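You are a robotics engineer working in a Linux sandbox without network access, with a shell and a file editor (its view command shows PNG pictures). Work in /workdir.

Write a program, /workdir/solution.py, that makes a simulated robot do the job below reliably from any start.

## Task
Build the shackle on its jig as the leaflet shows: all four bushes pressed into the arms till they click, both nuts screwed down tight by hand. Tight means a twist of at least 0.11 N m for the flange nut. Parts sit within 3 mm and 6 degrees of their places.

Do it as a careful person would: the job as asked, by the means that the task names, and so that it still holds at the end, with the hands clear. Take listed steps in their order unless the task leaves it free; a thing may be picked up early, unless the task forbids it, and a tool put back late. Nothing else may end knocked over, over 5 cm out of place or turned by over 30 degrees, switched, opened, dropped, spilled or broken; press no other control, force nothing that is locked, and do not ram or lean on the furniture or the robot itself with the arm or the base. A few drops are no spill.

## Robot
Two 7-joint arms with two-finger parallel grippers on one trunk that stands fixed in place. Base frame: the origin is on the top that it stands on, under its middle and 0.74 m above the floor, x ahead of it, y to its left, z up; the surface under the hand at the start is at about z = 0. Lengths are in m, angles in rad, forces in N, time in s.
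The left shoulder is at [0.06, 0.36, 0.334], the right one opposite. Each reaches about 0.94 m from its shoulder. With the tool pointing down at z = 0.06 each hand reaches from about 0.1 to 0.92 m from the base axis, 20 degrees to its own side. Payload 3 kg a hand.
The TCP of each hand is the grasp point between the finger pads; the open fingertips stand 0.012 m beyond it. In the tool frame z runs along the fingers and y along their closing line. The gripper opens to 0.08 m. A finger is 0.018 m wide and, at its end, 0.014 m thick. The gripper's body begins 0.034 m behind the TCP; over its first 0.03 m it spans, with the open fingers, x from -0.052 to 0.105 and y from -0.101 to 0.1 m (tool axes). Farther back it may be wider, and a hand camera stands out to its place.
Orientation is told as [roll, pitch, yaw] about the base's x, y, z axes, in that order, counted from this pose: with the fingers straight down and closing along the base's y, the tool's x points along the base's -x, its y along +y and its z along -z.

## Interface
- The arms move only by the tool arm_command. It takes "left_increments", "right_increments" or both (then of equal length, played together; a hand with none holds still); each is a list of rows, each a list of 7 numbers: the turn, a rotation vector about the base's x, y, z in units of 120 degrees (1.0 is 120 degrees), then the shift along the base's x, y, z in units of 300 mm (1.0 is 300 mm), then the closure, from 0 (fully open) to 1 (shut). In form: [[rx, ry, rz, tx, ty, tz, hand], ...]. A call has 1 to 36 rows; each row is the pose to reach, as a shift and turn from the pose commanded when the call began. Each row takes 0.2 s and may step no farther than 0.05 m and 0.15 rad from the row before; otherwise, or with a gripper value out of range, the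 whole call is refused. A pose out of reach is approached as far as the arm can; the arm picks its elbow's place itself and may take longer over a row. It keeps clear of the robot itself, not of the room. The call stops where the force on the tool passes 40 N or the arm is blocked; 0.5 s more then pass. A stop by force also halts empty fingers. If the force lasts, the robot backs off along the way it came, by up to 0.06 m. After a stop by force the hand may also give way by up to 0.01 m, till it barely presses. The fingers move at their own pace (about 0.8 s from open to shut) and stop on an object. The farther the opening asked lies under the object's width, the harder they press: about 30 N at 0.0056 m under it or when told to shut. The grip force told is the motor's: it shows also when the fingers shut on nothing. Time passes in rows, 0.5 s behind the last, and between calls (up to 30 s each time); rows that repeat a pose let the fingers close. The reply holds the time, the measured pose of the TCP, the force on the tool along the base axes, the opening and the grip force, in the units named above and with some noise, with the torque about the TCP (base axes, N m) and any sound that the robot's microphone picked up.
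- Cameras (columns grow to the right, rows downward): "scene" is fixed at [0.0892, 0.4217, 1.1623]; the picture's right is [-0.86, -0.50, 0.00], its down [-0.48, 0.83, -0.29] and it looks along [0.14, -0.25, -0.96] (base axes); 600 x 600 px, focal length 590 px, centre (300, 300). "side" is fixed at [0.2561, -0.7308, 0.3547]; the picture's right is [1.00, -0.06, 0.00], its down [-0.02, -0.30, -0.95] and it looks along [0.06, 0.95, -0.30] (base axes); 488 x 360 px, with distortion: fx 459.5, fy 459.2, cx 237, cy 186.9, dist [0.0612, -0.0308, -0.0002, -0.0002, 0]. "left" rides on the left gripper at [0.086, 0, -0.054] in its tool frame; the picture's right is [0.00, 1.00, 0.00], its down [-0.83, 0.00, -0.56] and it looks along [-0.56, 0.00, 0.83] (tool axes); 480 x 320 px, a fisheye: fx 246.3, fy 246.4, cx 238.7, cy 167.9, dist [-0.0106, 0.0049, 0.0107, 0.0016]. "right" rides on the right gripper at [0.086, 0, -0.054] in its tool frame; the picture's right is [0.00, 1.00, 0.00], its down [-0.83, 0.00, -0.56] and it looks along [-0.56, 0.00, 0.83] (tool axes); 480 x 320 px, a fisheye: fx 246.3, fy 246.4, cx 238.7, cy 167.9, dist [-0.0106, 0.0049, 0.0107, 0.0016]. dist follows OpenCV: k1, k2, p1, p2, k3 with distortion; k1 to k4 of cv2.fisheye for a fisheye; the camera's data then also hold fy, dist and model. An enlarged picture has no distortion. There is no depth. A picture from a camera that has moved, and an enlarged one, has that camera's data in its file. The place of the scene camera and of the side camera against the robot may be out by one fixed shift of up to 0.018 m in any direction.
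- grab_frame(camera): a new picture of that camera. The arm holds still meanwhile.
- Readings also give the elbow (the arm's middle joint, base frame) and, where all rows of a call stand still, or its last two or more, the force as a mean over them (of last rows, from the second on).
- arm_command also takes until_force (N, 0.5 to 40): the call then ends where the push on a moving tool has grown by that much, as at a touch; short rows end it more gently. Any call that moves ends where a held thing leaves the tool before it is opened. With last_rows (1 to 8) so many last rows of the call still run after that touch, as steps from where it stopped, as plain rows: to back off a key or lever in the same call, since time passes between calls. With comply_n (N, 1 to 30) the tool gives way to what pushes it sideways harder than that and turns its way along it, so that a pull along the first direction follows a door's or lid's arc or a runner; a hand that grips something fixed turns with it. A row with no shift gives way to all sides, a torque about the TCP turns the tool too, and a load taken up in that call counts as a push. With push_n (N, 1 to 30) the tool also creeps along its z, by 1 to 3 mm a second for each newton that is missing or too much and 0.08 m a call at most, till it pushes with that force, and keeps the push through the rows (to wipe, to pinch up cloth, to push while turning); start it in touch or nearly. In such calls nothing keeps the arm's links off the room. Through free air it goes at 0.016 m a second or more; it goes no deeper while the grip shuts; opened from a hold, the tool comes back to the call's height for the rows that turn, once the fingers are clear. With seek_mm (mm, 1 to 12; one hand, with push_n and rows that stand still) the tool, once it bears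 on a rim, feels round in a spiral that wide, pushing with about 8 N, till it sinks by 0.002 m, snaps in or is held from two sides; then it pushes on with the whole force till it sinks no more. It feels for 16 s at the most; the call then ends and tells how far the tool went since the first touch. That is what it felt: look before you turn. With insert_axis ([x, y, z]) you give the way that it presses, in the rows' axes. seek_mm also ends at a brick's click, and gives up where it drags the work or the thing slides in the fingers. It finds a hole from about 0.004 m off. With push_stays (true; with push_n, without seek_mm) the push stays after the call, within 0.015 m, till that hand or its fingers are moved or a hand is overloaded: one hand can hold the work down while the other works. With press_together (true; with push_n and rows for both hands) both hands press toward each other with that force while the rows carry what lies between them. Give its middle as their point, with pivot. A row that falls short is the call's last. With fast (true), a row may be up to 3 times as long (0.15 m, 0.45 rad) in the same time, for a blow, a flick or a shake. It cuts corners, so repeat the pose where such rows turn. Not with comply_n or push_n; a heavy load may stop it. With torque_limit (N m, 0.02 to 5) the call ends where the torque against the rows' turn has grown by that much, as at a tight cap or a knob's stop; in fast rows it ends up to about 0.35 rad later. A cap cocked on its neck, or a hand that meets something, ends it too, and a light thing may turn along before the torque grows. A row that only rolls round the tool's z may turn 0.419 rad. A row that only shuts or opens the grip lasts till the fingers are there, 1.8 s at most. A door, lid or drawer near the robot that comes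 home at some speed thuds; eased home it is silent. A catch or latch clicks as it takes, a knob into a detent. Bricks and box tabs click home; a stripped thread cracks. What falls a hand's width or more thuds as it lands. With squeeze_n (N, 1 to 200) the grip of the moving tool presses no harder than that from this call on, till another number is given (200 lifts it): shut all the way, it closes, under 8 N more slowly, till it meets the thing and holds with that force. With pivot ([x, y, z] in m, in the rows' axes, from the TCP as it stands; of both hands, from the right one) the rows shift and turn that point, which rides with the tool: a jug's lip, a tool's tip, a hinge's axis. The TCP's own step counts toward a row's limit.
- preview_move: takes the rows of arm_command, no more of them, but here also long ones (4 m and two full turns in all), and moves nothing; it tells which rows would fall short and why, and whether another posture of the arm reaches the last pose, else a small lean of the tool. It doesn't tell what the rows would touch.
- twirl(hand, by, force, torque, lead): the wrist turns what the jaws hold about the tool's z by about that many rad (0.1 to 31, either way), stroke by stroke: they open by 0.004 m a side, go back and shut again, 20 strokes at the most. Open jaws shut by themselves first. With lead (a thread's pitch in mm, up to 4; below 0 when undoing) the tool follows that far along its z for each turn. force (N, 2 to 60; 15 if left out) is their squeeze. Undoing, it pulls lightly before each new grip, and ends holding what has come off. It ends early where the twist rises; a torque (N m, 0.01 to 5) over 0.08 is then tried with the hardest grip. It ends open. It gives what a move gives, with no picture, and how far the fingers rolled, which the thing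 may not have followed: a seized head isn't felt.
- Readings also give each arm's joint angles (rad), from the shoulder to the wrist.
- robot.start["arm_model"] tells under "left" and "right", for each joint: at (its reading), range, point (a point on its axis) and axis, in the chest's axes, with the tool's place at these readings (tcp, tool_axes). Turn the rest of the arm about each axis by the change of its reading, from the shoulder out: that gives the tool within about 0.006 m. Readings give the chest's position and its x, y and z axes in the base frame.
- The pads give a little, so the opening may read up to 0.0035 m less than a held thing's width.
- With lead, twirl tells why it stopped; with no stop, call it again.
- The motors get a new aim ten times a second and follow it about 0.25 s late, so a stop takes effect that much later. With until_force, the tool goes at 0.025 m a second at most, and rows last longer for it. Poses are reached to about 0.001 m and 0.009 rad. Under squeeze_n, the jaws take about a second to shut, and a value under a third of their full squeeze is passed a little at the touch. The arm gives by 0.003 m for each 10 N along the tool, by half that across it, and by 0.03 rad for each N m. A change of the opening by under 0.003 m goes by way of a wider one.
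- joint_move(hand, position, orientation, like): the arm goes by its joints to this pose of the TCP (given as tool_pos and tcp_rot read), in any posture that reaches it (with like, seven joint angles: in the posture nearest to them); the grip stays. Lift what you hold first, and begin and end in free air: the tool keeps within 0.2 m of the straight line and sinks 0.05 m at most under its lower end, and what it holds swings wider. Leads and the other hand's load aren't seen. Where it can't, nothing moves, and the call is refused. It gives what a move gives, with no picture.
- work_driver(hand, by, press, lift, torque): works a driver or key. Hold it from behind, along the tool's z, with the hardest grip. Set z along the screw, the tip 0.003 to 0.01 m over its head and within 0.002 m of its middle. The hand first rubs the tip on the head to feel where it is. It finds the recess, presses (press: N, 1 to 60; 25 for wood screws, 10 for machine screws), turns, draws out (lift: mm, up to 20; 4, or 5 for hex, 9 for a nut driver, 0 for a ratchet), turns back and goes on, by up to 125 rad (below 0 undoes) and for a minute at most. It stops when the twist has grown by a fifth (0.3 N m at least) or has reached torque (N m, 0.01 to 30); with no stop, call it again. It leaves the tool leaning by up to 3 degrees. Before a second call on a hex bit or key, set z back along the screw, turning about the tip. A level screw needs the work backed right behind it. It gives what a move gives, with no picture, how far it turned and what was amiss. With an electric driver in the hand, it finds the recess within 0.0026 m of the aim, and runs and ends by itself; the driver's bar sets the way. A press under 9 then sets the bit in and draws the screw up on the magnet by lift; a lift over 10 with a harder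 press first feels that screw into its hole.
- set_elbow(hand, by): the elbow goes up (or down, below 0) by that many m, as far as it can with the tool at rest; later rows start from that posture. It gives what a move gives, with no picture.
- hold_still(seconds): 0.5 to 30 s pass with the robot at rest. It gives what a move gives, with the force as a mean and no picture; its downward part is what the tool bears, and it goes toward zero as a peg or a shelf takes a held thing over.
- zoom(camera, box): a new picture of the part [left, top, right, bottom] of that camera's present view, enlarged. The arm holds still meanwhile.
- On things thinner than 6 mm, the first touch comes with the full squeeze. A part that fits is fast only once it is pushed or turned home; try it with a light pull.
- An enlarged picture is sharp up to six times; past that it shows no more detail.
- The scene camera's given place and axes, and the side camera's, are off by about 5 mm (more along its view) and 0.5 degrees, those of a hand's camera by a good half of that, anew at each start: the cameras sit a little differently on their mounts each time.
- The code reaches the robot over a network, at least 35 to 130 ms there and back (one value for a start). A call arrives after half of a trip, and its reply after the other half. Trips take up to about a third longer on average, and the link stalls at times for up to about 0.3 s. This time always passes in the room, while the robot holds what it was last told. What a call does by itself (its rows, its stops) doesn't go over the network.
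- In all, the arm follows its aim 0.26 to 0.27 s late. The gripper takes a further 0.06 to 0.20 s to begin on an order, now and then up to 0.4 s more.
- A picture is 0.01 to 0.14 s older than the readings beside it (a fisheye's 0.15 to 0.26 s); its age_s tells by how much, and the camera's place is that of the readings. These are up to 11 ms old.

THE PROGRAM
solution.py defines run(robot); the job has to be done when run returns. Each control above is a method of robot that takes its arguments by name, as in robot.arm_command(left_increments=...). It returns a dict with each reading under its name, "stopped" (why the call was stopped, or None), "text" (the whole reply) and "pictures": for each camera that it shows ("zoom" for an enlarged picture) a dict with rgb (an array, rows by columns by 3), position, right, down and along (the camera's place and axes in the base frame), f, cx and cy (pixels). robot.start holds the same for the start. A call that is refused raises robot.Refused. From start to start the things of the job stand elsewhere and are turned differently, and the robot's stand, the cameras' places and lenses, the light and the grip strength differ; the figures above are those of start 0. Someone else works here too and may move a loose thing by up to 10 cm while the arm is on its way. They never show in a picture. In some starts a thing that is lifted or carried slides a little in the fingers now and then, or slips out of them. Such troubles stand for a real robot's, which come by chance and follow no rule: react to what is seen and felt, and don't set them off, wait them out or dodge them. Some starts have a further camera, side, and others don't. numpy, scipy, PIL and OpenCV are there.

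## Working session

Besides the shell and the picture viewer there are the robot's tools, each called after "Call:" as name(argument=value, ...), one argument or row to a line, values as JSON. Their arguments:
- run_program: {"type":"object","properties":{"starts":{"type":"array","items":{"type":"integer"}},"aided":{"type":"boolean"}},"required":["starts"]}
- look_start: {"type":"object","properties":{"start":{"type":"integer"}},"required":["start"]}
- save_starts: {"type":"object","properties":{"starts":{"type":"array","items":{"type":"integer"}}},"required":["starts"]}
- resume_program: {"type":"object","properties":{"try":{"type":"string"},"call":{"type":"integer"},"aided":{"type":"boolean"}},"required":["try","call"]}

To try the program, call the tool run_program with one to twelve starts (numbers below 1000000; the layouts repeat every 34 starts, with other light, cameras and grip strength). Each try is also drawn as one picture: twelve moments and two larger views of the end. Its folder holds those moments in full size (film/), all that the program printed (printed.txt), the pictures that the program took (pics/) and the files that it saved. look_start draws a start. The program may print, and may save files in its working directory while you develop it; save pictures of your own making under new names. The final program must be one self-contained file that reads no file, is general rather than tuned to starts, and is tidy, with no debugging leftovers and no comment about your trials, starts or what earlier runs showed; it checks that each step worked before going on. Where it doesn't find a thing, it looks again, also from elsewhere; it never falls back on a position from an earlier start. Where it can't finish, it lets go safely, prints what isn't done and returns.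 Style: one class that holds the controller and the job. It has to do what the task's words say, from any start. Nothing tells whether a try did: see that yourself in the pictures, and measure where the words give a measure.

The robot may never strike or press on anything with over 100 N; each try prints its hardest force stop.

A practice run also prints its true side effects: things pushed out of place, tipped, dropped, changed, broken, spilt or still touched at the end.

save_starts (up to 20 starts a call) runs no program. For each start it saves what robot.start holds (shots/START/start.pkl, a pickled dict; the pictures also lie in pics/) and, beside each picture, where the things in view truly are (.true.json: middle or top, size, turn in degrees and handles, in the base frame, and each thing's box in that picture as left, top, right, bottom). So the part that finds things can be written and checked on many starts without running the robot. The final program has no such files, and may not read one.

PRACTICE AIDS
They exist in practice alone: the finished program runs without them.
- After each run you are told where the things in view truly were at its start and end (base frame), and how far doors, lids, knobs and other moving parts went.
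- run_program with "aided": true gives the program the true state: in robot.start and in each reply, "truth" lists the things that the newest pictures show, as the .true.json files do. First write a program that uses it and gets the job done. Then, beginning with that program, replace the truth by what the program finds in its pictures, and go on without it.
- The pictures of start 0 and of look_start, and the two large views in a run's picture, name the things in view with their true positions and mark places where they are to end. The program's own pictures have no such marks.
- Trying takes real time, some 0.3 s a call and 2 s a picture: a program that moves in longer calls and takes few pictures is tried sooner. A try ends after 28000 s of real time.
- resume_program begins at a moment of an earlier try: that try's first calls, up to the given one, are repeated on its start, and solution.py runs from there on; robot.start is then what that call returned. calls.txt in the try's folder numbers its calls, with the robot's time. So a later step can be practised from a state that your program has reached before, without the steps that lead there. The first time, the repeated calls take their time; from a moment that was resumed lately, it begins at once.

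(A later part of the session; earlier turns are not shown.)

```bash
cd /workdir; cat src/c_motion.py src/d_look.py src/z_dev.py src/z_run.py
```

```text
SIDES = {'left': 1, 'right': -1}
OTHER = {'left': 'right', 'right': 'left'}
OPEN, SLACK = 80, 10
PITCH, TIGHT = 1.75, 0.2
PECKS = [(0, 0, 0)] * 2 + [(radius * np.cos(0.8 * pi * i), radius * np.sin(0.8 * pi * i), 0)
                           for radius in (0.9, 1.8) for i in range(5)]
TWISTS = [(0, 0, radians(degrees)) for degrees in (0, 7, -7, 14, -14, 21, -21, 28, -28, 35, -35, 42, -42, 49, -49)]
COST = attrgetter('cost')
STEPS = [(kind, x, z) for kind, z in (('bolt', 12), ('arm', 24), ('bush', 26), ('spacer', 46), ('arm', 68), ('bush', 70),
                                      ('nut', 90)) for x in ((0,) if kind in ('arm', 'spacer') else ENDS)]


def among(thing, things):
    return any(thing is each for each in things)


class ShackleBuilder:
    """Controls the robot and does the job. A step that fails raises RuntimeError."""

    def __init__(self, robot):
        self.robot = robot
        self.now = robot.start
        self.heard = ''
        self.moved = False
        self.lens = {hand: robot.start['pictures'][hand] for hand in SIDES}
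        self.links = {hand: {key: np.array(value) for key, value in robot.start['arm_model'][hand].items()}
                      for hand in SIDES}
        self.chest = 1000 * np.array(robot.start['chest position'])
        self.mount = {hand: MOUNT for hand in SIDES}
        self.aim = {hand: self.pose(hand) for hand in SIDES}
        self.landings = {hand: 1 for hand in SIDES}
        self.opening = {hand: OPEN for hand in SIDES}
        self.held = {hand: None for hand in SIDES}
        self.things = []
        self.built = []
        self.jig = np.eye(4)
        self.barred = []
        self.unsure = False
        self.lookouts = cycle(((350, 100, 480), (320, 40, 440), (380, 150, 460)))

    # ------------------------------------------------------------ readings

    def call(self, control, **arguments):
        try:
            self.now = getattr(self.robot, control)(**arguments)
        except self.robot.Refused as refusal:
            raise RuntimeError(f'{control} was refused: {refusal}') from refusal
        self.heard += self.now['text']
        self.moved = control != 'hold_still'

    def pose(self, hand):
        axes = Rotation.from_euler('xyz', self.now[hand + '_tcp_rot']).as_matrix()
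        return frame(axes, 1000 * np.array(self.now[hand + '_tool_pos'])) @ DOWN

    def joints(self, hand):
        return np.array(self.now[hand + '_joint angles'])

    def width(self, hand):
        return 1000 * self.now[hand + '_gripper_width']

    def force(self, hand):
        return np.array(self.now[hand + '_ft_force'])

    # ------------------------------------------------------------ kinematics and clearance

    def chain(self, hand, angles):
        """For rows of joint angles: a point on each joint's axis, these axes, and the tool's pose."""
        links, count = self.links[hand], len(angles)
        axes, origin = np.tile(np.eye(3), (count, 1, 1)), np.tile(self.chest, (count, 1))
        points, spindles = np.zeros((2, count, 7, 3))
        for i, (point, axis) in enumerate(zip(1000 * links['point'], links['axis'])):
            points[:, i], spindles[:, i] = axes @ point + origin, axes @ axis
            axes = axes @ Rotation.from_rotvec(np.outer(angles[:, i] - links['at'][i], axis)).as_matrix()
            origin = points[:, i] - axes @ point
        poses = np.tile(np.eye(4), (count, 1, 1))
        poses[:, :3, :3], poses[:, :3, 3] = axes @ links['tool_axes'].T, axes @ (1000 * links['tcp']) + origin
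        return points, spindles, poses

    def postures(self, hand, goals, angles=None, rounds=36):
        """Joint angles for tool poses, with the elbow up, and how strained each is (inf if out of reach)."""
        goals, links = np.array(goals), self.links[hand]
        low, high = (links['range'] + (0.08, -0.08)).T
        if angles is None:
            wrists = goals[:, :3, 3] - 200 * goals[:, :3, 2] - 1000 * links['point'][0]
            angles = np.tile([0, 0.1, 0, 2.2, 0, 0.7, 0], (len(goals), 1))
            angles[:, 0] = np.arctan2(wrists[:, 1], wrists[:, 0]) * links['axis'][0][2]
            _, spindles, poses = self.chain(hand, angles)
            rest = poses[:, :3, :3].transpose(0, 2, 1) @ goals[:, :3, :3]
            roll = np.arctan2(rest[:, 1, 0] - rest[:, 0, 1], rest[:, 0, 0] + rest[:, 1, 1])
            roll *= np.sign(spindles[0, 6] @ poses[0, :3, 2])
            middle = (low[6] + high[6]) / 2
            angles[:, 6] = (roll - middle + pi) % (2 * pi) - pi + middle
        for count in range(rounds):
            points, spindles, poses = self.chain(hand, angles)
            twist = Rotation.from_matrix(goals[:, :3, :3] @ poses[:, :3, :3].transpose(0, 2, 1)).as_rotvec()
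            error = np.c_[goals[:, :3, 3] - poses[:, :3, 3], 200 * twist][..., None]
            effect = np.concatenate([np.cross(spindles, poses[:, None, :3, 3] - points), 200 * spindles], 2)
            pull = (-0.2 * angles * (0, 0, 1, 0, 0.1, 0, 0) * (count < rounds - 10))[..., None]
            for _ in range(2):
                jacobian = effect.transpose(0, 2, 1)
                step = pull + effect @ np.linalg.solve(jacobian @ effect + 200 * np.eye(6), error - jacobian @ pull)
                step = step[..., 0]
                effect = effect * ~((angles >= high) & (step > 0) | (angles <= low) & (step < 0))[..., None]
            angles = np.clip(angles + step / np.maximum(1, np.abs(step).max(1, keepdims=True) / 0.4), low, high)
        margin = np.minimum(angles - low, high - angles)
        strain = (np.maximum(0, 1 - margin / (0.3, 0.2, 0.3, 0.2, 0.3, 0.3, 0.4)) ** 2).sum(1)
        strain += np.abs(angles[:, 2]) + 0.2 * np.abs(angles[:, 4]) + 3 * np.maximum(0, 0.9 - angles[:, 3])
        return angles, np.where(norm(error, axis=(1, 2)) < 0.5, strain, np.inf)

    def obstacles(self, *without):
        """The things that stand on the table, and points all over them and the robot's stand."""
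        things = [thing for thing in self.things if not among(thing, (*without, *self.held.values()))]
        return things, np.vstack([ROBOT_SKIN] + [carry(thing.pose, SHAPES[thing.kind].skin) for thing in things])

    def arm_gap(self, hand, angles, points):
        """The room between the wrist and forearm at rows of joint angles and the table or the points."""
        joints = self.chain(hand, np.atleast_2d(angles))[0]
        balls = np.vstack([joints[:, 4] + part * (joints[:, 3] - joints[:, 4]) for part in (0, 0.25, 0.5)])
        points = points[points[:, 2] > balls[:, 2].min() - 110]
        leeway = 20 * ((points[:, 0] < 200) & (points[:, 2] > 120))
        return min(headroom(balls), *((norm(points - ball, axis=1) + leeway).min(initial=200) for ball in balls)) - 85

    def stances(self, hand, offers, obstacles, back=100):
        """Of offers of a tool pose, an opening and a cost: those that the hand can take and leave, cheapest first.

        A hand that holds a part may come a little nearer to things, as no grip is just as it was planned.
        """
        least = -1.5 * bool(self.held[hand])
        shoulder = self.chest + (60, 360 * SIDES[hand], 0)
        offers = [Record(hand=hand, **vars(offer)) for offer in offers
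                  if norm(offer.pose[:3, 3] - 200 * offer.pose[:3, 2] - shoulder) < 780]
        for offer in offers:
            offer.cost += np.arccos(-0.9999 * offer.pose[2, 2]) + max(0, -100 - SIDES[hand] * offer.pose[1, 3]) / 200
        offers.sort(key=COST)
        for barred in (each for each in self.barred if each.hand == hand):
            offers = [offer for offer in offers if (np.abs(offer.pose - barred.pose)[:3] > (0.13, 0.13, 0.13, 12)).any()]
        obstacles, waiting = (obstacles[0], np.vstack([obstacles[1], SHOULDERS[OTHER[hand]]])), []
        while offers:
            batch, offers = offers[:36], offers[36:]
            rooms = [hand_room(offer.pose, offer.opening, *obstacles) for offer in batch]
            batch = [(offer, room) for offer, room in zip(batch, rooms) if room > least]
            if batch:
                poses = [offer.pose @ shift(z=-way) for offer, _ in batch for way in (0, back)]
                angles, strains = self.postures(hand, poses)
                for (offer, room), row, strain in zip(batch, angles[::2], strains.reshape(-1, 2).max(1)):
                    offer.angles, offer.cost = row, offer.cost + strain + max(0, 1 - room / 8)
                    waiting += [offer] * bool(strain < 3)
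                waiting.sort(key=COST)
            while waiting and (not offers or waiting[0].cost < offers[0].cost + 0.5):
                offer = waiting.pop(0)
                ways = [offer.pose @ shift(z=-back * part) for part in (0.2, 0.5, 1)] + [shift(z=12) @ offer.pose]
                if (self.arm_gap(hand, offer.angles, obstacles[1]) > 0
                        and all(hand_room(pose, offer.opening, *obstacles) > least for pose in ways)):
                    yield offer

    def best_stance(self, hands, offers, obstacles, back=100):
        return next(merge(*(self.stances(hand, offers, obstacles, back) for hand in hands), key=COST), None)

    # ------------------------------------------------------------ moves

    def rows(self, hand, poses):
        rows, last = [], np.zeros(3)
        for way, spin in (difference(self.aim[hand], pose) for pose in poses):
            last = min(spin, spin * (1 - 2 * pi / (norm(spin) + 1e-9)), key=lambda each: norm(each - last))
            rows.append(np.r_[last / radians(120), way / 300, 1 - self.opening[hand] / OPEN].tolist())
        return {hand + '_increments': rows}

    def play(self, hand, poses, **options):
        """One call through the poses; tells whether nothing stopped the hand."""
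        self.call('arm_command', **self.rows(hand, poses), **options)
        through = not self.now['stopped'] and not any('out of reach' in key for key in self.now)
        self.reckon(hand, poses[-1], through)
        part = self.held[hand]
        if part and self.width(hand) < 3:
            self.held[hand], self.unsure = None, True
            raise RuntimeError(f'the {part.kind} has slipped out of the fingers')
        return through

    def reckon(self, hand, aim, through):
        """Keeps track of the commanded pose.

        The arm lands a little beside its aim, anew with each move, so the aim is reckoned from the
        commands and drawn to the readings only slowly.
        """
        here, (way, spin) = self.pose(hand), difference(self.aim[hand], aim)
        if 'is now the measured one' in self.now['text']:
            aim = here
        elif not through:
            aim = shift(*way * (way @ (here - aim)[:3, 3]) / (way @ way + 1e-9)) @ aim
        miss, twist = difference(aim, here)
        free = norm(self.force(hand)) < 4
        if norm(miss) > (2 if free else 6) or norm(twist) > 0.025:
            self.reckon_anew(hand)
            return
        gains = [0, 0]
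        if free and through and norm(way) > 3:
            self.landings[hand] = min(5, self.landings[hand] + 1)
            gains = [1 / self.landings[hand], 0.3 * (norm(spin) > 0.03)]
        self.aim[hand] = frame(Rotation.from_rotvec(gains[1] * twist).as_matrix() @ aim[:3, :3], aim[:3, 3] + gains[0] * miss)

    def reckon_anew(self, hand):
        self.aim[hand], self.landings[hand] = self.pose(hand), 1

    def glide(self, hand, path, pace=46, rest=0, **options):
        """Goes through poses in straight lines; tells whether nothing stopped the hand."""
        poses = [self.aim[hand]]
        for goal in path:
            start = poses[-1]
            way, spin = difference(start, goal)
            count = int(np.ceil(max(norm(way) / pace, norm(spin) / 0.125)))
            for part in np.arange(1, count + 1) / count:
                poses.append(frame(Rotation.from_rotvec(part * spin).as_matrix() @ start[:3, :3],
                                   start[:3, 3] + part * way))
        poses = (poses[1:] or poses) + [poses[-1]] * rest
        while poses:
            count = 1
            while count < min(36, len(poses)) and norm(difference(self.aim[hand], poses[count])[1]) < 2.9:
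                count += 1
            if not self.play(hand, poses[:count], **options):
                return False
            poses = poses[count:]
            if poses and norm(difference(self.aim[hand], poses[0])[0]) > 49:
                poses.insert(0, shift(*0.5 * (self.aim[hand] - poses[0])[:3, 3]) @ poses[0])
        return True

    def settle(self, hand, goal):
        """Sees that the hand has come to a pose."""
        for _ in range(4):
            if apart(self.aim[hand], goal) < 0.7:
                return
            self.glide(hand, [goal], pace=15, rest=1)
        if apart(self.pose(hand), goal) > 4:
            raise RuntimeError(f'the {hand} hand does not get to its place')

    def set_opening(self, hand, opening):
        self.opening[hand] = opening
        self.play(hand, [self.aim[hand]] * 2)

    def routes(self, hand, goal):
        """Lists of poses that lead to the goal clear of all things: out and up, across by the joints, down and in."""
        things, points = self.obstacles()
        points = np.vstack([points, SHOULDERS[OTHER[hand]], carry(self.pose(OTHER[hand]), HAND_SKIN)])
        ends, held = (self.aim[hand], goal), self.held[hand]
        angles, strain = self.postures(hand, [goal])
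        load = carry(inv(held.grasp), SHAPES[held.kind].skin[::5]) if held else np.zeros((1, 3))
        opening = held.width if held else max(self.opening[hand], self.width(hand))

        def room(pose, margin=0):
            return min(gaps(carry(pose, load), things).min() / 1.5, hand_room(pose, opening + margin, things, points))

        def free(pose):
            margin = min(18, *(apart(pose, end) / 5 - 3 for end in ends))
            return room(pose, max(0, margin)) > margin

        @cache
        def leg(end, height, back, ahead):
            poses = [ends[end], ends[end] @ shift(z=-back)]
            poses.append(shift(ahead, 0, max(0, height - poses[1][2, 3])) @ poses[1])
            least = min(0, room(poses[0])) - 2
            clear = all(room(pose) > least for i in (0, 1) for pose in np.linspace(poses[i], poses[i + 1], 8)[1:])
            return poses if clear else None

        lowest, detours = min(end[2, 3] for end in ends), list(product((0, 100), (0, 140)))
        options = product(np.arange(lowest, max(lowest + 1, 460) * np.isfinite(strain[0]), 30), detours, detours)
        for height, *ways in sorted(options, key=lambda option: option[0] + 0.7 * np.sum(option[1:])):
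            out, back = (leg(end, height, *way) for end, way in enumerate(ways))
            if not out or not back:
                continue
            first, last = self.postures(hand, [out[2], back[2]], np.array([self.joints(hand), angles[0]]), 12)[0]
            sweep = np.linspace(first, last, 3 + int(np.abs(last - first).max() / 0.08))
            arc, chord = self.chain(hand, sweep)[2], np.linspace(out[2], back[2], len(sweep))
            for straight in (0.5, 0, 1):
                path = arc.copy()
                path[:, :3, 3] += straight * (chord - arc)[:, :3, 3]
                path[:, 2, 3] = np.maximum(path[:, 2, 3], height)
                if all(map(free, path[1:-1])):
                    passing, strains = self.postures(hand, path[1:-1:3], sweep[1:-1:3], 12)
                    if strains.max() < np.inf and self.arm_gap(hand, passing, points) > -10:
                        yield [*out[1:], *path[3:-2:3], *back[::-1]]
                        break

    def cross(self, hand, goal, onward=()):
        """Follows the first route that the robot can take to the goal and onward; tells whether it got there."""
        for _ in range(2):
            route = next((route for route in islice(self.routes(hand, goal), 20) if self.allows(hand, [*route, *onward])),
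                         None)
            if route is None:
                break
            if self.glide(hand, route, rest=2):
                return True
        return False

    def allows(self, hand, poses):
        """Whether the robot's own limits let a hand go through the poses."""
        return 'would fall short' not in self.robot.preview_move(**self.rows(hand, poses))['text']

    def arrive(self, hand, goal, stance=None):
        """Takes a hand to a pose in free air, if it can go there and on to the stance; else the stance is barred."""
        other = OTHER[hand]
        if not self.held[other] and SIDES[other] * self.pose(other)[1, 3] < min(750, 700 - SIDES[hand] * goal[1, 3]):
            self.park(other)
        if self.cross(hand, goal, [stance.pose] if stance else []):
            self.settle(hand, goal)
            return True
        self.barred += [stance] * bool(stance)
        return False

    def travel(self, hand, goal, stance=None):
        if not self.arrive(hand, goal, stance):
            raise RuntimeError(f'the {hand} hand finds no way')

    def park(self, hand):
        if not self.cross(hand, tool((140, 820 * SIDES[hand], 400), SIDES[hand])):
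            raise RuntimeError(f'the {hand} hand cannot get out of the way')

    # ------------------------------------------------------------ pictures

    def look(self, hand, point, radius):
        """An enlarged picture of what lies that near to a point, from where the hand is."""
        if self.moved:
            self.call('hold_still', seconds=0.5)
        lens, pose = self.lens[hand], self.pose(hand)
        x, y, z = carry(inv(pose @ self.mount[hand]), point)
        aside = np.hypot(x, y) + 1e-9
        scale = lens['f'] * np.arctan2(aside, z) / aside
        half = np.clip(1.08 * lens['f'] * np.arctan2(radius, norm((x, y, z))), 30, 158)
        u, v = np.clip((lens['cx'] + scale * x, lens['cy'] + scale * y), half, (480 - half, 320 - half))
        reply = self.robot.zoom(camera=hand, box=[int(u - half), int(v - half), int(u + half), int(v + half)])
        shot = reply['pictures']['zoom']
        picture = Record(rgb=shot['rgb'], f=shot['f'], centre=np.array((shot['cx'], shot['cy'])) - 0.5,
                         hand=hand, tool=pose, width=self.width(hand), camera=pose @ self.mount[hand])
        find_edges(picture)
        return picture

    def photograph_table(self):
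        """Pictures of the whole work area, straight down from six places, other ones than last time."""
        pictures, (x, inner, height) = [], next(self.lookouts)
        for hand, side in SIDES.items():
            for y in side * (inner + np.array((0, 200, 400))):
                if self.arrive(hand, viewpoint((x, y, 0), 0, -CAMERA_TILT, height)):
                    pictures += [self.look(hand, (x + dx, y + dy, 0), 165) for dx in (-170, 120) for dy in (-150, 150)]
        return pictures

    def find_fixtures(self, pictures):
        """Finds the jig, the leaflet and both kit boards."""
        maps = edge_maps(pictures)

        def places(kind, lying, degrees, count):
            return [pose for _, pose in scan(maps, kind, lying, [0], radians(degrees), count)]

        def fitted(kind, pose):
            views = showing(pictures, pose[:3, 3], 100)
            return refine(kind, pose, views, FLAT, (7, 5, 3, 2, 2), shift(*pose[:3, 3]))

        jig = places('jig', np.eye(4), range(0, 360, 3), 1)[0]
        self.things = [max((fitted('jig', jig @ spin) for spin in spins(2)), key=attrgetter('clear')),
                       fitted('leaflet', places('leaflet', turn('z', -pi / 2) @ turn('x', 1.1), range(-25, 26), 1)[0])]
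        first, *others = places('spacer board', np.eye(4), range(-45, 45, 2), 30)
        boards = [first] + [pose for pose in others if norm(pose[:3, 3] - first[:3, 3]) > 220][:1]
        self.things += max(([fitted(kind, pose) for kind, pose in zip(kinds, boards)]
                            for kinds in (PLATES[1:], PLATES[:0:-1])), key=lambda pair: sum(each.clear for each in pair))

    def photograph_jig(self):
        """Pictures of each of the jig's two sockets in turn, from all round and by both hands."""
        jig, pictures = self.things[0].pose, []
        for hand in reversed(SIDES):
            views = []
            for yaw, along, reach in zip(radians((0, 90, 180, 270)), (-40, 40, 40, -40), (220, 300, 300, 220)):
                offers = [Record(pose=viewpoint(carry(jig, (along, 0, 15)), yaw + aside, pitch, reach), opening=OPEN,
                                 cost=abs(aside)) for aside, pitch in product((-0.35, 0, 0.35), (-0.2, 0, 0.25, 0.5))]
                views += islice(self.stances(hand, offers, self.obstacles(), 0), 1)
            for view in sorted(views, key=lambda view: view.angles[6]):
                if self.arrive(hand, view.pose):
                    pictures += [self.look(hand, carry(jig, (x, 0, 15)), 58) for x in (-52, 52)]
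        return pictures

    def calibrate(self, overview, pictures):
        """Learns how the cameras sit on the hands, and where the jig is."""
        self.mount, self.jig = fit_mounts(self.things[0].pose, pictures, overview)
        for picture in pictures + overview:
            picture.camera = picture.tool @ self.mount[picture.hand]
            find_edges(picture)
        self.things = [refine(thing.kind, thing.pose, showing(overview, thing.pose[:3, 3], 100), FLAT, (7, 5, 3, 2, 2))
                       for thing in self.things]
        self.things[0].pose = self.jig
        if clearness('jig', self.jig, pictures) < 0.2:
            raise RuntimeError('the cameras do not make out the jig')

    def find_loose_parts(self, pictures):
        """Finds all parts that are not built in yet."""
        self.things = [thing for thing in self.things if not self.loose(thing)]
        wanted = {kind: count - sum(thing.kind == kind for thing in self.things) for kind, count in KIT.items()}
        self.things += find_parts(pictures, self.things, wanted)
        self.unsure = False

    def loose(self, thing):
        return thing.kind in KIT and not among(thing, self.built)

    def inspect(self, hand, part, pictures):
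        """Adds a close picture of a part to the earlier ones and finds the part anew; tells whether it is there."""
        radius = norm(SHAPES[part.kind].skin - middle(part.kind), axis=1).max()
        pictures.append(self.look(hand, carry(part.pose, middle(part.kind)), radius + 10))
        starts = [part.pose]
        if len(pictures) == 1 and part.kind in ('bush', 'nut'):
            starts.append(part.pose @ shift(*middle(part.kind)) @ turn('x', pi) @ shift(*-middle(part.kind)))
        offers = []
        for pose in starts:
            if len(pictures) == 1:
                pose = search(part.kind, pose, pictures, shifted(pose, 7, 0.7), 0.6)
            if part.kind == 'nut':
                pose = search(part.kind, pose, pictures, [pose @ turn('z', a) for a in radians(np.arange(-30, 30, 2))], 0.3)
            level = min(lean(pose), pi - lean(pose)) < 0.02 and part.kind != 'spacer'
            spread = (1, 1, 0.1, 0.002, 0.002, 0.05) if level else (1, 1, 1, 0.05, 0.05, 0.05)
            offers.append(refine(part.kind, pose, pictures, spread, (2, 1.5, 1, 0.7, 0.5, 0.4)))
        best = max(offers, key=attrgetter('clear'))
        part.pose, part.clear = best.pose, clearness(part.kind, best.pose, pictures[-1:])
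        return part.clear > 0.22

    def check_grip(self, hand, with_flats=False):
        """Looks how the held part sits in the fingers: at a bolt's head, at the nearer eye of a link."""
        part, pose = self.held[hand], self.pose(hand)
        seen, camera = pose @ inv(part.grasp), (pose @ self.mount[hand])[:3, 3]
        spots = {'bolt': [(0, 0, 8)], 'bush': [middle('bush')], 'nut': [middle('nut')]}.get(
            part.kind, [middle(part.kind) + (x, 0, 0) for x in ENDS])
        pictures = [self.look(hand, min(carry(seen, spots), key=lambda spot: norm(spot - camera)), 23)]
        part.grasp, part.clear = fit_grip(part.kind, part.grasp, pictures, with_flats)


import pickle, time, os, re, traceback
np.set_printoptions(precision=2, suppress=True, linewidth=200)
CAP = 2000
LOG = open('log.txt', 'w'); COUNT = [0]; SHOTS = []
def say(*a):
    print(*a, file=LOG, flush=True)
def ptxt(T):
    return f'{T[:3,3]} lean{np.degrees(lean(T)):.1f} yaw{np.degrees(np.arctan2(T[1,0],T[0,0])):.1f}'
def dtxt(T):
    a, b = difference(np.eye(4), T); return f'{a} {np.degrees(b).round(1)}'
class Spy:
    def __init__(s, r): s.r = r; s.start = r.start; s.Refused = r.Refused; s.text = open('texts.txt', 'w')
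    def __getattr__(s, name):
        def f(**k):
            out = getattr(s.r, name)(**k); COUNT[0] += 1
            if name == 'arm_command' and out['time'] > CAP: raise KeyError('time cap')
            if name == 'preview_move':
                print(COUNT[0], name, out['text'][:300].replace('\n', ' ') if 'would fall' in out['text'] else 'ok', file=s.text, flush=True)
            elif name != 'zoom':
                h = 'left' if 'left_increments' in k or k.get('hand') == 'left' else 'right'
                extra = ' ; '.join(l for l in out['text'].split('\n') if not re.match(r'(left_|right_|time|chest|head pan|stops so far|\w+ joints allow)', l))
                opts = {a: (len(b) if 'incr' in a else b) for a, b in k.items()}
                print(COUNT[0], name, opts, out['time'], h, 1000 * np.array(out[h + '_tool_pos']), out[h + '_ft_force'], out[h + '_gripper_width'], extra, file=s.text, flush=True)
            if 'truth' in out: s.truth = out['truth']
            return out
        return f
B = ShackleBuilder
def wrap(name, after):
    old = getattr(B, name)
    def new(self, *a, **k):
        before = [x.pose.copy() for x in a if hasattr(x, 'pose')], {h: p.grasp.copy() for h, p in self.held.items() if p}
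        t = time.process_time()
        out = None
        try:
            out = old(self, *a, **k)
        finally:
            try: say(f'#{COUNT[0]} t{self.now["time"]:.0f} c{time.process_time()-t:.1f} {name}', after(self, out, before, *a))
            except Exception as e: say(f'#{COUNT[0]}', name, 'failed')
        return out
    setattr(B, name, new)
def keep(self, out, before, *a):
    d = {k: v for k, v in vars(out).items() if k in ('f', 'centre', 'hand', 'tool', 'width', 'camera')}
    d['png'] = cv2.imencode('.png', out.rgb)[1]; d['truth'] = getattr(self.robot, 'truth', None) if 'truth' in vars(self.robot) else None
    d['things'] = [dict(kind=t.kind, pose=self.pose(h) @ inv(t.grasp) if h else t.pose) for t in self.things for h in [next((h for h, p in self.held.items() if p is t), None)]]
    pickle.dump(d, open(f'pic{COUNT[0]}.pkl', 'wb'))
_look = B.look
def look(self, *a):
    out = _look(self, *a); keep(self, out, None); return out
B.look = look
wrap('inspect', lambda s, o, b, h, part, pics: f'{part.kind} {ptxt(part.pose)} d{carry(part.pose,middle(part.kind))-carry(b[0][0],middle(part.kind))} clear{part.clear:.2f}')
wrap('check_grip', lambda s, o, b, h, *a: f'{dtxt(inv(s.held[h].grasp) @ b[1][h])} clear{s.held[h].clear:.2f}')
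wrap('plan_pick', lambda s, o, b, part, *a: f'{o.hand} w{o.grip.width} tilt{np.degrees(lean(o.pose@DOWN)):.0f} rel{np.degrees(lean(o.grip.grasp@DOWN)):.0f} cost{o.cost:.2f}')
wrap('take', lambda s, o, b, h, part, *a: f'{part.kind} {o} {s.width(h):.1f}')
wrap('retake', lambda s, o, b, *a: f'{s.unsure}')
wrap('make_room', lambda s, o, b, *a: '')
wrap('put_on', lambda s, o, b, st: '')
wrap('put_down', lambda s, o, b, h: f'{s.pose(h)[:2,3]}')
wrap('centre_arm', lambda s, o, b: '')
wrap('hand_over', lambda s, o, b, *a: '')
wrap('press', lambda s, o, b, *a: re.findall(r'heard: \w+', s.heard))
wrap('calibrate', lambda s, o, b, *a: f'{ptxt(s.jig)} ' + ' '.join(dtxt(inv(MOUNT) @ m) for m in s.mount.values()))
wrap('find_loose_parts', lambda s, o, b, *a: ' '.join(f'{t.kind[:2]}{np.degrees(lean(t.pose)):.0f}:{t.clear:.2f}' for t in s.things))
def checkpoint(b):
    pickle.dump({k: v for k, v in vars(b).items() if k not in ('robot', 'lookouts')}, open(f'state{COUNT[0]}.pkl', 'wb')); say(f'checkpoint {COUNT[0]}')
def builder(robot):
    spy = Spy(robot)
    if os.path.exists('/workdir/resume.pkl'):
        b = B.__new__(B); vars(b).update(pickle.load(open('/workdir/resume.pkl', 'rb'))); b.robot = spy
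        for k,v in vars(B(Record(start=pickle.load(open('/workdir/shots/8/start.pkl','rb'))))).items(): vars(b).setdefault(k,v)
        if 'aim' not in pickle.load(open('/workdir/resume.pkl', 'rb')): b.aim={h:b.pose(h) for h in SIDES}; b.landings={h:1 for h in SIDES}
        COUNT[0] = int(open('/workdir/resume.txt').read())
        return b, True
    return B(spy), False
def run(robot):
    b, resumed = builder(robot)
    try: b.build()
    except Exception: say(traceback.format_exc()); print('CRASH')
    import resource
    print(b.now['time'], round(time.process_time()), resource.getrusage(resource.RUSAGE_SELF).ru_maxrss // 1024, 'MB')
```

```bash
cd /workdir; cat src/b_vision.py
```

```text
# ---------------------------------------------------------------- edges in pictures

RAY = np.r_[0.6:12:0.7, 12:110:2.4].astype('f4')


def project(picture, points):
    """The pixels of points given in the camera's frame."""
    return points[..., :2] / np.maximum(points[..., 2:], 1) * picture.f + picture.centre


def sample(image, pixels):
    grid = np.clip(pixels, -9, 9999).astype('f4').reshape(-1, pixels.shape[-2], 2)
    return cv2.remap(image, grid, None, cv2.INTER_LINEAR).reshape(pixels.shape[:-1] + image.shape[2:])


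def find_edges(picture, without_hand=True):
    """Gives a picture its edge field (normals at doubled angle) and its crests.

    Its mask is 0 where the hand hides the view, 1 where a known thing explains it and 2 elsewhere.
    """
    image = cv2.GaussianBlur(np.log(picture.rgb.astype('f4') + 25), (0, 0), 1)
    across, down = (cv2.Sobel(image, cv2.CV_32F, *order) / 8 for order in ((1, 0), (0, 1)))
    field = np.dstack([(across * across - down * down).sum(2), 2 * (across * down).sum(2)])
    strength = np.sqrt(norm(field, axis=2, keepdims=True))
    picture.faint = 0.006 + 2 * float(np.median(strength))
    picture.field = field / (strength + 1e-6)
    angle = np.arctan2(field[..., 1], field[..., 0]) / 2
    pixels, normals = np.indices(angle.shape, 'f4')[::-1].transpose(1, 2, 0), np.dstack([np.cos(angle), np.sin(angle)])
    strength = strength[..., 0]
    picture.crest = (strength >= sample(strength, pixels + normals)) & (strength > sample(strength, pixels - normals))
    picture.free = np.pad(np.full(np.subtract(field.shape[:2], 6), 2, 'u1'), 3)
    blank(picture, (fingers(picture.width) + HAND_BODY[:1]) * without_hand, picture.tool, 0)
    return picture


def blank(picture, solids, pose, mark=1, filled=True):
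    """Takes solids, or only their rims, out of what a picture is searched for."""
    placed, mask = inv(picture.camera) @ pose, np.full_like(picture.free, 2)
    for solid in solids:
        rims = [np.c_[corners(solid), [z] * solid.sides] if solid.sides else rim(solid, z, solid.a / 3)[:, :3]
                for z in (solid.low, solid.high)]
        rims = np.clip(project(picture, carry(placed, rims)), -9999, 9999).round().astype('i4')
        if filled:
            rims = [cv2.convexHull(np.vstack(rims))]
            cv2.fillConvexPoly(mask, rims[0], mark)
        cv2.polylines(mask, list(rims), True, mark, 4 if filled else 2)
    picture.free = np.minimum(picture.free, mask)
    picture.field[mask < 2] = 0
    picture.sharp = None


def explain(pictures, thing):
    """Takes a known thing out of the pictures; of a plate only the rim, as parts may lie on it."""
    model, plates = SHAPES[thing.kind], int(thing.kind in PLATES)
    for picture in pictures:
        blank(picture, model.solids[:plates], thing.pose, filled=False)
        blank(picture, [*model.solids[plates:], *model.marks], thing.pose)


def ridges(picture, blur):
    """The crests of the edge field, strong and faint ones alike, each widened by that many pixels."""
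    strength = np.hypot(picture.field[..., 0], picture.field[..., 1])
    field = picture.field * (picture.crest * strength / (strength * strength + picture.faint ** 2))[..., None]
    return cv2.GaussianBlur(field, (0, 0), blur) * np.float32(2.5 * blur)


def outline(model, picture, placed):
    """The model's edge points that a picture shows, with the model placed so in the camera's frame."""
    eye, edges = inv(placed)[:3, 3], [model.edges]
    for solid in model.solids:
        if not solid.sides and not solid.hole:
            way = eye[:2] - (solid.x, solid.y)
            for side in (-1, 1):
                angle = np.arctan2(way[1], way[0]) + side * np.arccos(min(1, solid.a / (norm(way) + 1e-6)))
                spot = (solid.x + solid.a * np.cos(angle), solid.y + solid.a * np.sin(angle))
                edges.append(line((*spot, solid.low), (*spot, solid.high), model.step))
    edges = np.vstack(edges)
    edges = edges[sample(picture.free, project(picture, carry(placed, edges[:, :3]))) > 0]
    rays = eye - edges[:, :3]
    rays /= norm(rays, axis=1, keepdims=True)
    steep = np.abs((rays * edges[:, 3:]).sum(1)) < 0.93
    points, rays = edges[steep, None, :3].astype('f4'), rays[steep, None].astype('f4')
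    return edges[steep][(distance(model.solids, points + RAY[:, None] * rays) > -0.3).all(1)]


def trace(picture, edges, placed):
    """Pixels and unit normals of edge points, for one pose in the camera's frame or a stack of them."""
    axes, origin = np.swapaxes(placed[..., :3, :3], -1, -2), placed[..., None, :3, 3]
    pixels = project(picture, edges[:, :3] @ axes + origin)
    along = project(picture, (edges[:, :3] + 0.1 * edges[:, 3:]) @ axes + origin) - pixels
    return pixels, along[..., ::-1] * (-1, 1) / (norm(along, axis=-1, keepdims=True) + 1e-9)


def response(field, pixels, normals):
    """How strongly the field shows edges with these normals at these pixels."""
    found, u, v = sample(field, pixels), normals[..., 0], normals[..., 1]
    return found[..., 0] * (u * u - v * v) + found[..., 1] * 2 * u * v


def match(picture, pixels, normals, reach):
    """For each point, how far along its normal the likeliest edge lies, and how clear that edge is."""
    step = max(0.5, reach / 30)
    offsets = step * np.arange(-np.ceil(reach / step) - 1, np.ceil(reach / step) + 2)
    profile = np.maximum(0, response(picture.field, pixels[:, None] + offsets[:, None] * normals[:, None],
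                                     normals[:, None]))
    before, here, after = profile[:, :-2], profile[:, 1:-1], profile[:, 2:]
    clear = here / (here + picture.faint) * ((here >= before) & (here > after)) * np.exp(-(offsets[1:-1] / reach) ** 2)
    best = np.arange(len(pixels)), clear.argmax(1)
    bend = np.minimum(before[best] - 2 * here[best] + after[best], -1e-9)
    return offsets[1:-1][best[1]] + step * np.clip((before[best] - after[best]) / (2 * bend), -0.5, 0.5), clear[best]


def fit(kinds, pictures, place, spread, reaches, start=0):
    """Fits things, one for each picture, to the edges of the pictures.

    place(values) gives the thing's pose in each camera's frame; the values are expected to lie within
    spread of zero. Edges are sought within each of the reaches in turn. Returns the values.
    """
    spread = np.array(spread, float)
    values, unit = start + 0 * spread, np.eye(len(spread))
    for count, reach in enumerate(reaches):
        poses = place(values)
        varied = [place(values + 1e-3 * spread * row) for row in unit]
        if count % 3 == 0:
            outlines = [outline(SHAPES[kind], picture, pose) for kind, picture, pose in zip(kinds, pictures, poses)]
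        rows = []
        for i, (picture, edges) in enumerate(zip(pictures, outlines)):
            if len(edges) > 5:
                wide = max(1.6, reach * picture.f / max(poses[i][2, 3], 50))
                pixels, normals = trace(picture, edges, poses[i])
                moved = np.array([project(picture, carry(each[i], edges[:, :3])) for each in varied]) - pixels
                offsets, clear = match(picture, pixels, normals, wide)
                rows.append(np.c_[offsets, clear, np.full(len(edges), wide), (moved * normals).sum(2).T * 1e3])
        if not rows:
            break
        rows = np.vstack(rows)
        offsets, clear, wide, effect = rows[:, 0], rows[:, 1], rows[:, 2], rows[:, 3:]
        step = np.zeros(len(values))
        for tight in (1, 2, 3, 3):
            weight = clear / (1 + ((effect @ step - offsets) * tight / wide) ** 2) ** 2 / wide ** 2
            step = np.linalg.solve(effect.T @ (weight[:, None] * effect) + unit,
                                   effect.T @ (weight * offsets) - values / spread)
        values = values + step * spread
    return values


def clearness(kind, pose, pictures):
    """How clearly the pictures show a thing at a pose, from 0 to about 1: by its outline, a nut also by its brass."""
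    total, count = 0, len(SHAPES[kind].edges) / 3
    for picture in pictures:
        placed = inv(picture.camera) @ pose
        edges = outline(SHAPES[kind], picture, placed)
        if len(edges) > 5:
            if picture.sharp is None:
                picture.sharp = ridges(picture, max(1.1, 0.35 * picture.f / max(placed[2, 3], 80)))
            pixels, normals = trace(picture, edges, placed)
            total += np.minimum(1, response(picture.sharp, pixels, normals)).sum()
            count += sample(picture.free, pixels).sum() / 2
            if kind == 'nut':
                red, _, blue = sample(picture.rgb, pixels).T
                total += 0.3 * (blue < 0.45 * red).sum() - 0.08 * len(edges)
    return total / count


def refine(kind, pose, pictures, spread, reaches, pivot=None):
    """Fits a thing's pose, which may shift along and turn about the pivot's axes by about the spread."""
    pivot = shift(*carry(pose, middle(kind))) if pivot is None else pivot
    views, rest = [inv(picture.camera) @ pivot for picture in pictures], inv(pivot) @ pose

    def place(values):
        moved = nudge(values) @ rest
        return [view @ moved for view in views]

    pose = pivot @ nudge(fit([kind] * len(pictures), pictures, place, spread, reaches)) @ rest
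    return Record(kind=kind, pose=pose, clear=clearness(kind, pose, pictures))


def search(kind, pose, pictures, trials, blur):
    """The one among trial poses, all near that pose, whose outline the pictures bear out best."""
    scores = np.zeros(len(trials))
    for picture in pictures:
        view = inv(picture.camera)
        edges = outline(SHAPES[kind], picture, view @ pose)
        if len(edges) > 5:
            field = ridges(picture, max(0.7, blur * picture.f / (view @ pose)[2, 3]))
            edges = edges[::1 + len(edges) // 150]
            scores += response(field, *trace(picture, edges, view @ np.array(trials))).mean(1)
    return trials[scores.argmax()]


def fit_grip(kind, grasp, pictures, with_flats):
    """The grasp that pictures from the holding hand show, though the part may have slid, and how clearly.

    With flats, a bolt's head is looked at too, for how it is turned.
    """
    hand = pictures[0].tool
    seen, steps = hand @ inv(grasp), np.arange(-8, 8.1, 0.8)
    slides = [hand @ shift(x, 0, z) @ turn('y', angle) @ inv(grasp)
              for x, z, angle in product(steps, steps, radians(range(-12, 13, 3)))]

    def fitted(pose, play, reaches=(2, 1.5, 1, 0.7, 0.5, 0.4, 0.3)):
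        return refine(kind, pose, pictures, (play, 0.4, play / 2, 0.004, 0.02 * play, 0.004), reaches, hand)

    stayed, slid = fitted(seen, 1), fitted(search(kind, seen, pictures, slides, 0.6), 10)
    depths = [(inv(pictures[0].camera) @ each.pose @ (*middle(kind), 1))[2] for each in (stayed, slid)]
    best = slid if slid.clear > max(0.26, (1.06 + 0.03 * np.ptp(depths)) * stayed.clear) else stayed
    if with_flats and kind == 'bolt' and not hides_head(grasp):
        best = max((fitted(best.pose @ turn('z', angle), 0.5, (0.8, 0.6, 0.4)) for angle in radians(range(-30, 30, 3))),
                   key=attrgetter('clear'))
    return inv(best.pose) @ hand, best.clear


def fit_mounts(jig, pictures, overview):
    """How the cameras sit on the hands and where the jig is.

    The pictures show the jig's two sockets in turn; those of the overview show the finger pads too.
    """
    sockets = np.array([(x, 0, SOCKET_TOP, 1) for x in ENDS] * (len(pictures) // 2))
    seen = [inv(picture.camera) @ search('jig', jig, [picture], shifted(jig, 16, 1.3), 0.9) for picture in pictures]
    spread = np.r_[5, 5, 0.01, 1e-5, 1e-5, 0.02, (3, 3, 6, 0.005, 0.005, 0.005) * 2]
    pictures = pictures + showing(overview, jig[:3, 3], 0)
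    pads = [(find_edges(Record(**vars(picture)), False), np.diag((1, side, 1, 1)) @ shift(y=picture.width / 2))
            for picture, side in product(overview, (-1, 1))
            if showing([picture], carry(picture.tool, (0, side * picture.width / 2, 0)), -5)]

    def mounts(values):
        return {hand: MOUNT @ nudge(row) for hand, row in zip(SIDES, values[6:].reshape(2, 6))}

    def place(values):
        mount, pose = mounts(values), jig @ nudge(values[:6])
        return ([inv(picture.tool @ mount[picture.hand]) @ pose for picture in pictures]
                + [inv(mount[picture.hand]) @ pad for picture, pad in pads])

    def misses(scaled):
        ours, theirs = (np.einsum('nij,nj->ni', poses[:len(seen)], sockets) for poses in (place(scaled * spread), seen))
        return np.r_[500 * (ours[:, :2] / ours[:, 2:3] - theirs[:, :2] / theirs[:, 2:3]).ravel(), scaled]

    values, kinds = least_squares(misses, 0 * spread, loss='soft_l1').x * spread, ['jig'] * len(pictures)
    values = fit(kinds, pictures, place, spread, (3, 2.5, 2, 1.5, 1), values)
    values = fit(kinds + ['pad'] * len(pads), pictures + [picture for picture, _ in pads], place, spread,
                 (3, 2.5, 2, 1.5, 1, 1, 0.7, 0.5, 0.5), values)
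    return mounts(values), jig @ nudge(values[:6])


def shifted(pose, reach, step):
    """The pose at all places of a level grid round it."""
    steps = np.arange(-reach, reach + step / 2, step)
    return [shift(x, y) @ pose for x, y in product(steps, steps)]


def showing(pictures, point, radius):
    """Those of the pictures that show something within that radius of a point."""
    def shows(picture):
        local = carry(inv(picture.camera), point)
        return local[2] > 0 and np.abs(project(picture, local) - 240).max() < 240 + radius * picture.f / local[2]
    return [picture for picture in pictures if shows(picture)]


# ---------------------------------------------------------------- searching the table

FLAT = (3, 3, 1e-3, 1e-5, 1e-5, 0.2)
LOOSE = (3, 3, 3, 0.1, 0.1, 0.2)
CELL, LEVEL, BORDER = 2, 4, 110
AREA = np.array(((20, -700), (620, 700)))


def edge_maps(pictures):
    """From pictures taken straight down: gives, for a level and one of 8 directions, a map of its edges."""
    size = (AREA[1] - AREA[0]) // CELL + 2 * BORDER
    sources, maps = [], {}
    for picture in pictures:
        shrink = picture.camera[2, 3] / picture.f / CELL
        angle = 2 * np.arctan2(picture.camera[1, 0], picture.camera[0, 0])
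        mixing = np.array(((np.cos(angle), np.sin(angle)), (np.sin(angle), -np.cos(angle))), 'f4')
        layers = np.dstack([ridges(picture, 0.7 / shrink) @ mixing, picture.free / np.float32(2)])
        sources.append((picture, shrink, cv2.resize(layers, None, fx=shrink, fy=shrink, interpolation=cv2.INTER_AREA)))

    def level_maps(level):
        total = np.zeros((*size, 3), 'f4')
        grid = np.array(((0, CELL, AREA[0, 0] - CELL * BORDER), (CELL, 0, AREA[0, 1] - CELL * BORDER),
                         (0, 0, level * LEVEL), (0, 0, 1)), float)
        for picture, shrink, layers in sources:
            u, v = (picture.centre + 0.5) * shrink - 0.5
            warp = np.array(((picture.f * shrink, 0, u), (0, picture.f * shrink, v), (0, 0, 1)))
            warp = warp @ inv(picture.camera)[:3] @ grid
            ends = np.array(list(product((0, len(layers)), (0, len(layers)), (1,)))) @ inv(warp).T
            ends = np.clip(ends[:, :2] / ends[:, 2:], 0, size[::-1]).astype(int)
            (left, top), (right, bottom) = ends.min(0), ends.max(0)
            if left < right and top < bottom:
                total[top:bottom, left:right] += cv2.warpPerspective(
                    layers, warp @ ((1, 0, left), (0, 1, top), (0, 0, 1)), (right - left, bottom - top),
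                    flags=cv2.INTER_LINEAR | cv2.WARP_INVERSE_MAP)
        u, v = (100 * total[..., i] / (total[..., 2] + 0.3) for i in (0, 1))
        return [np.clip(cv2.addWeighted(u, np.cos(a), v, np.sin(a), 0), -30, 90).astype('i1')
                for a in np.arange(8) * pi / 4]

    def get(level, direction):
        if level not in maps:
            maps[level] = level_maps(level)
        return maps[level][direction]

    return get


def top_edges(kind, rest):
    """The edges that a thing resting so shows from above, in the axes of its support."""
    overhead = Record(f=1, centre=np.array((2, 2)), free=np.ones((5, 5), 'u1'))
    edges = outline(SHAPES[kind], overhead, inv(shift(z=3000) @ DOWN) @ rest)
    edges = np.c_[carry(rest, edges[:, :3]), edges[:, 3:] @ rest[:3, :3].T]
    taken = np.unique(np.round(edges[:, :2] / SHAPES[kind].step), axis=0, return_inverse=True)[1].ravel()
    order = np.argsort(-edges[:, 2], kind='stable')
    edges = edges[np.sort(order[np.unique(taken[order], return_index=True)[1]])]
    edges = edges[edges[:, 2] < 108]
    return edges[np.linspace(0, len(edges) - 1, min(len(edges), 90)).astype(int)]


def scan(maps, kind, rest, heights, yaws, count):
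    """The likeliest poses, each with its score, of a thing that rests so on one of the heights."""
    size = (AREA[1] - AREA[0]) // CELL
    edges, poses = top_edges(kind, rest), []
    best, which = np.zeros(size, 'i2'), np.zeros(size, 'i2')
    for height, yaw in product(heights, yaws):
        pose = shift(z=height) @ turn('z', yaw)
        points = np.round(carry(pose, edges[:, :3]) / (CELL, CELL, LEVEL)).astype(int) + (BORDER, BORDER, 0)
        directions = np.round((np.arctan2(edges[:, 4], edges[:, 3]) + yaw + pi / 2) * 8 / pi).astype(int) % 8
        total = np.zeros(size, 'i2')
        for (i, j, level), direction in zip(points, directions):
            total += maps(level, direction)[i:i + size[0], j:j + size[1]]
        which[total > best] = len(poses)
        best = np.maximum(best, total)
        poses.append(pose @ rest)
    peaks = np.argwhere((best == cv2.dilate(best, np.ones((11, 11), 'u1'))) & (best > 0))
    peaks = peaks[np.argsort(-best[tuple(peaks.T)])[:count]]
    return [(best[i, j] / 100 / len(edges), shift(*(AREA[0] + CELL * np.array((i, j)))) @ poses[which[i, j]])
            for i, j in peaks]


def rest(kind, axis, degrees, heights, span, step, spread=FLAT):
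    return Record(kind=kind, pose=grounded(kind, turn(axis, radians(degrees))), heights=heights, spread=spread,
                  yaws=radians(np.arange(0, span, step)))


KIT = {'bolt': 2, 'arm': 2, 'bush': 4, 'spacer': 1, 'nut': 2}
PLATES = ('jig', 'bolt board', 'spacer board')
TOPS = (0, PLATE)
LONG_PARTS = [rest('arm', 'y', 0, (0, PLATE, 20), 180, 3), rest('spacer', 'y', 0, TOPS, 180, 3, LOOSE),
              rest('spacer', 'y', 7, (0,), 360, 3, LOOSE)]
ROUND_PARTS = [rest('bolt', 'y', 0, TOPS, 60, 15), rest('bush', 'y', 0, TOPS, 1, 1), rest('bush', 'y', 180, TOPS, 1, 1),
               rest('nut', 'y', 0, TOPS, 60, 10), rest('nut', 'y', 180, TOPS, 60, 15)]
TIPPED_PARTS = ([rest('bolt', 'y', 95, TOPS, 360, 4, LOOSE), rest('arm', 'y', 7, TOPS, 360, 3, LOOSE),
                 rest('arm', 'x', 90, TOPS, 180, 3, LOOSE), rest('spacer', 'x', 90, TOPS, 180, 3, LOOSE)]
                + [rest('bush', 'y', degrees, TOPS, 360, 15, LOOSE) for degrees in (35, 66, 90, 145)]
                + [rest('nut', 'y', degrees, TOPS, 360, 15, LOOSE) for degrees in (45, 105, 140)])


def lies_at_rest(kind, pose, things):
    """Whether a part touches the table or one of the things without reaching into any."""
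    points = carry(pose, SHAPES[kind].skin)
    room = np.minimum(gaps(points, things), distance(ROBOT, points) + 12)
    return -4 < room.min() < 3.5 and (room < -1.5).mean() < 0.08


def find_parts(pictures, known, wanted):
    """Finds up to so many parts of each kind among the known things, the clearest first."""
    found, wanted = [], dict(wanted)
    for picture in pictures:
        blank(picture, ROBOT, np.eye(4))
    for thing in known:
        explain(pictures, thing)
    for rests, least in ((LONG_PARTS, 0.36), (ROUND_PARTS, 0.36), (LONG_PARTS + ROUND_PARTS + TIPPED_PARTS, 0.15)):
        maps, offers = edge_maps(pictures), []
        for way in (each for each in rests if wanted.get(each.kind)):
            poses = [pose for _, pose in scan(maps, way.kind, way.pose, way.heights, way.yaws, 24)
                     if lies_at_rest(way.kind, pose, known + found)]
            for pose in poses[:wanted[way.kind] + 3]:
                views = showing(pictures, carry(pose, middle(way.kind)), 25)
                offers.append((refine(way.kind, pose, views, way.spread, (3, 2, 1.5, 1, 1)), views))
        for offer, views in sorted(offers, key=lambda pair: -pair[0].clear):
            if (offer.clear > least and wanted[offer.kind] and lies_at_rest(offer.kind, offer.pose, known + found)
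                    and clearness(offer.kind, offer.pose, views) > 0.85 * offer.clear):
                wanted[offer.kind] -= 1
                found.append(offer)
                explain(pictures, offer)
    return found
```

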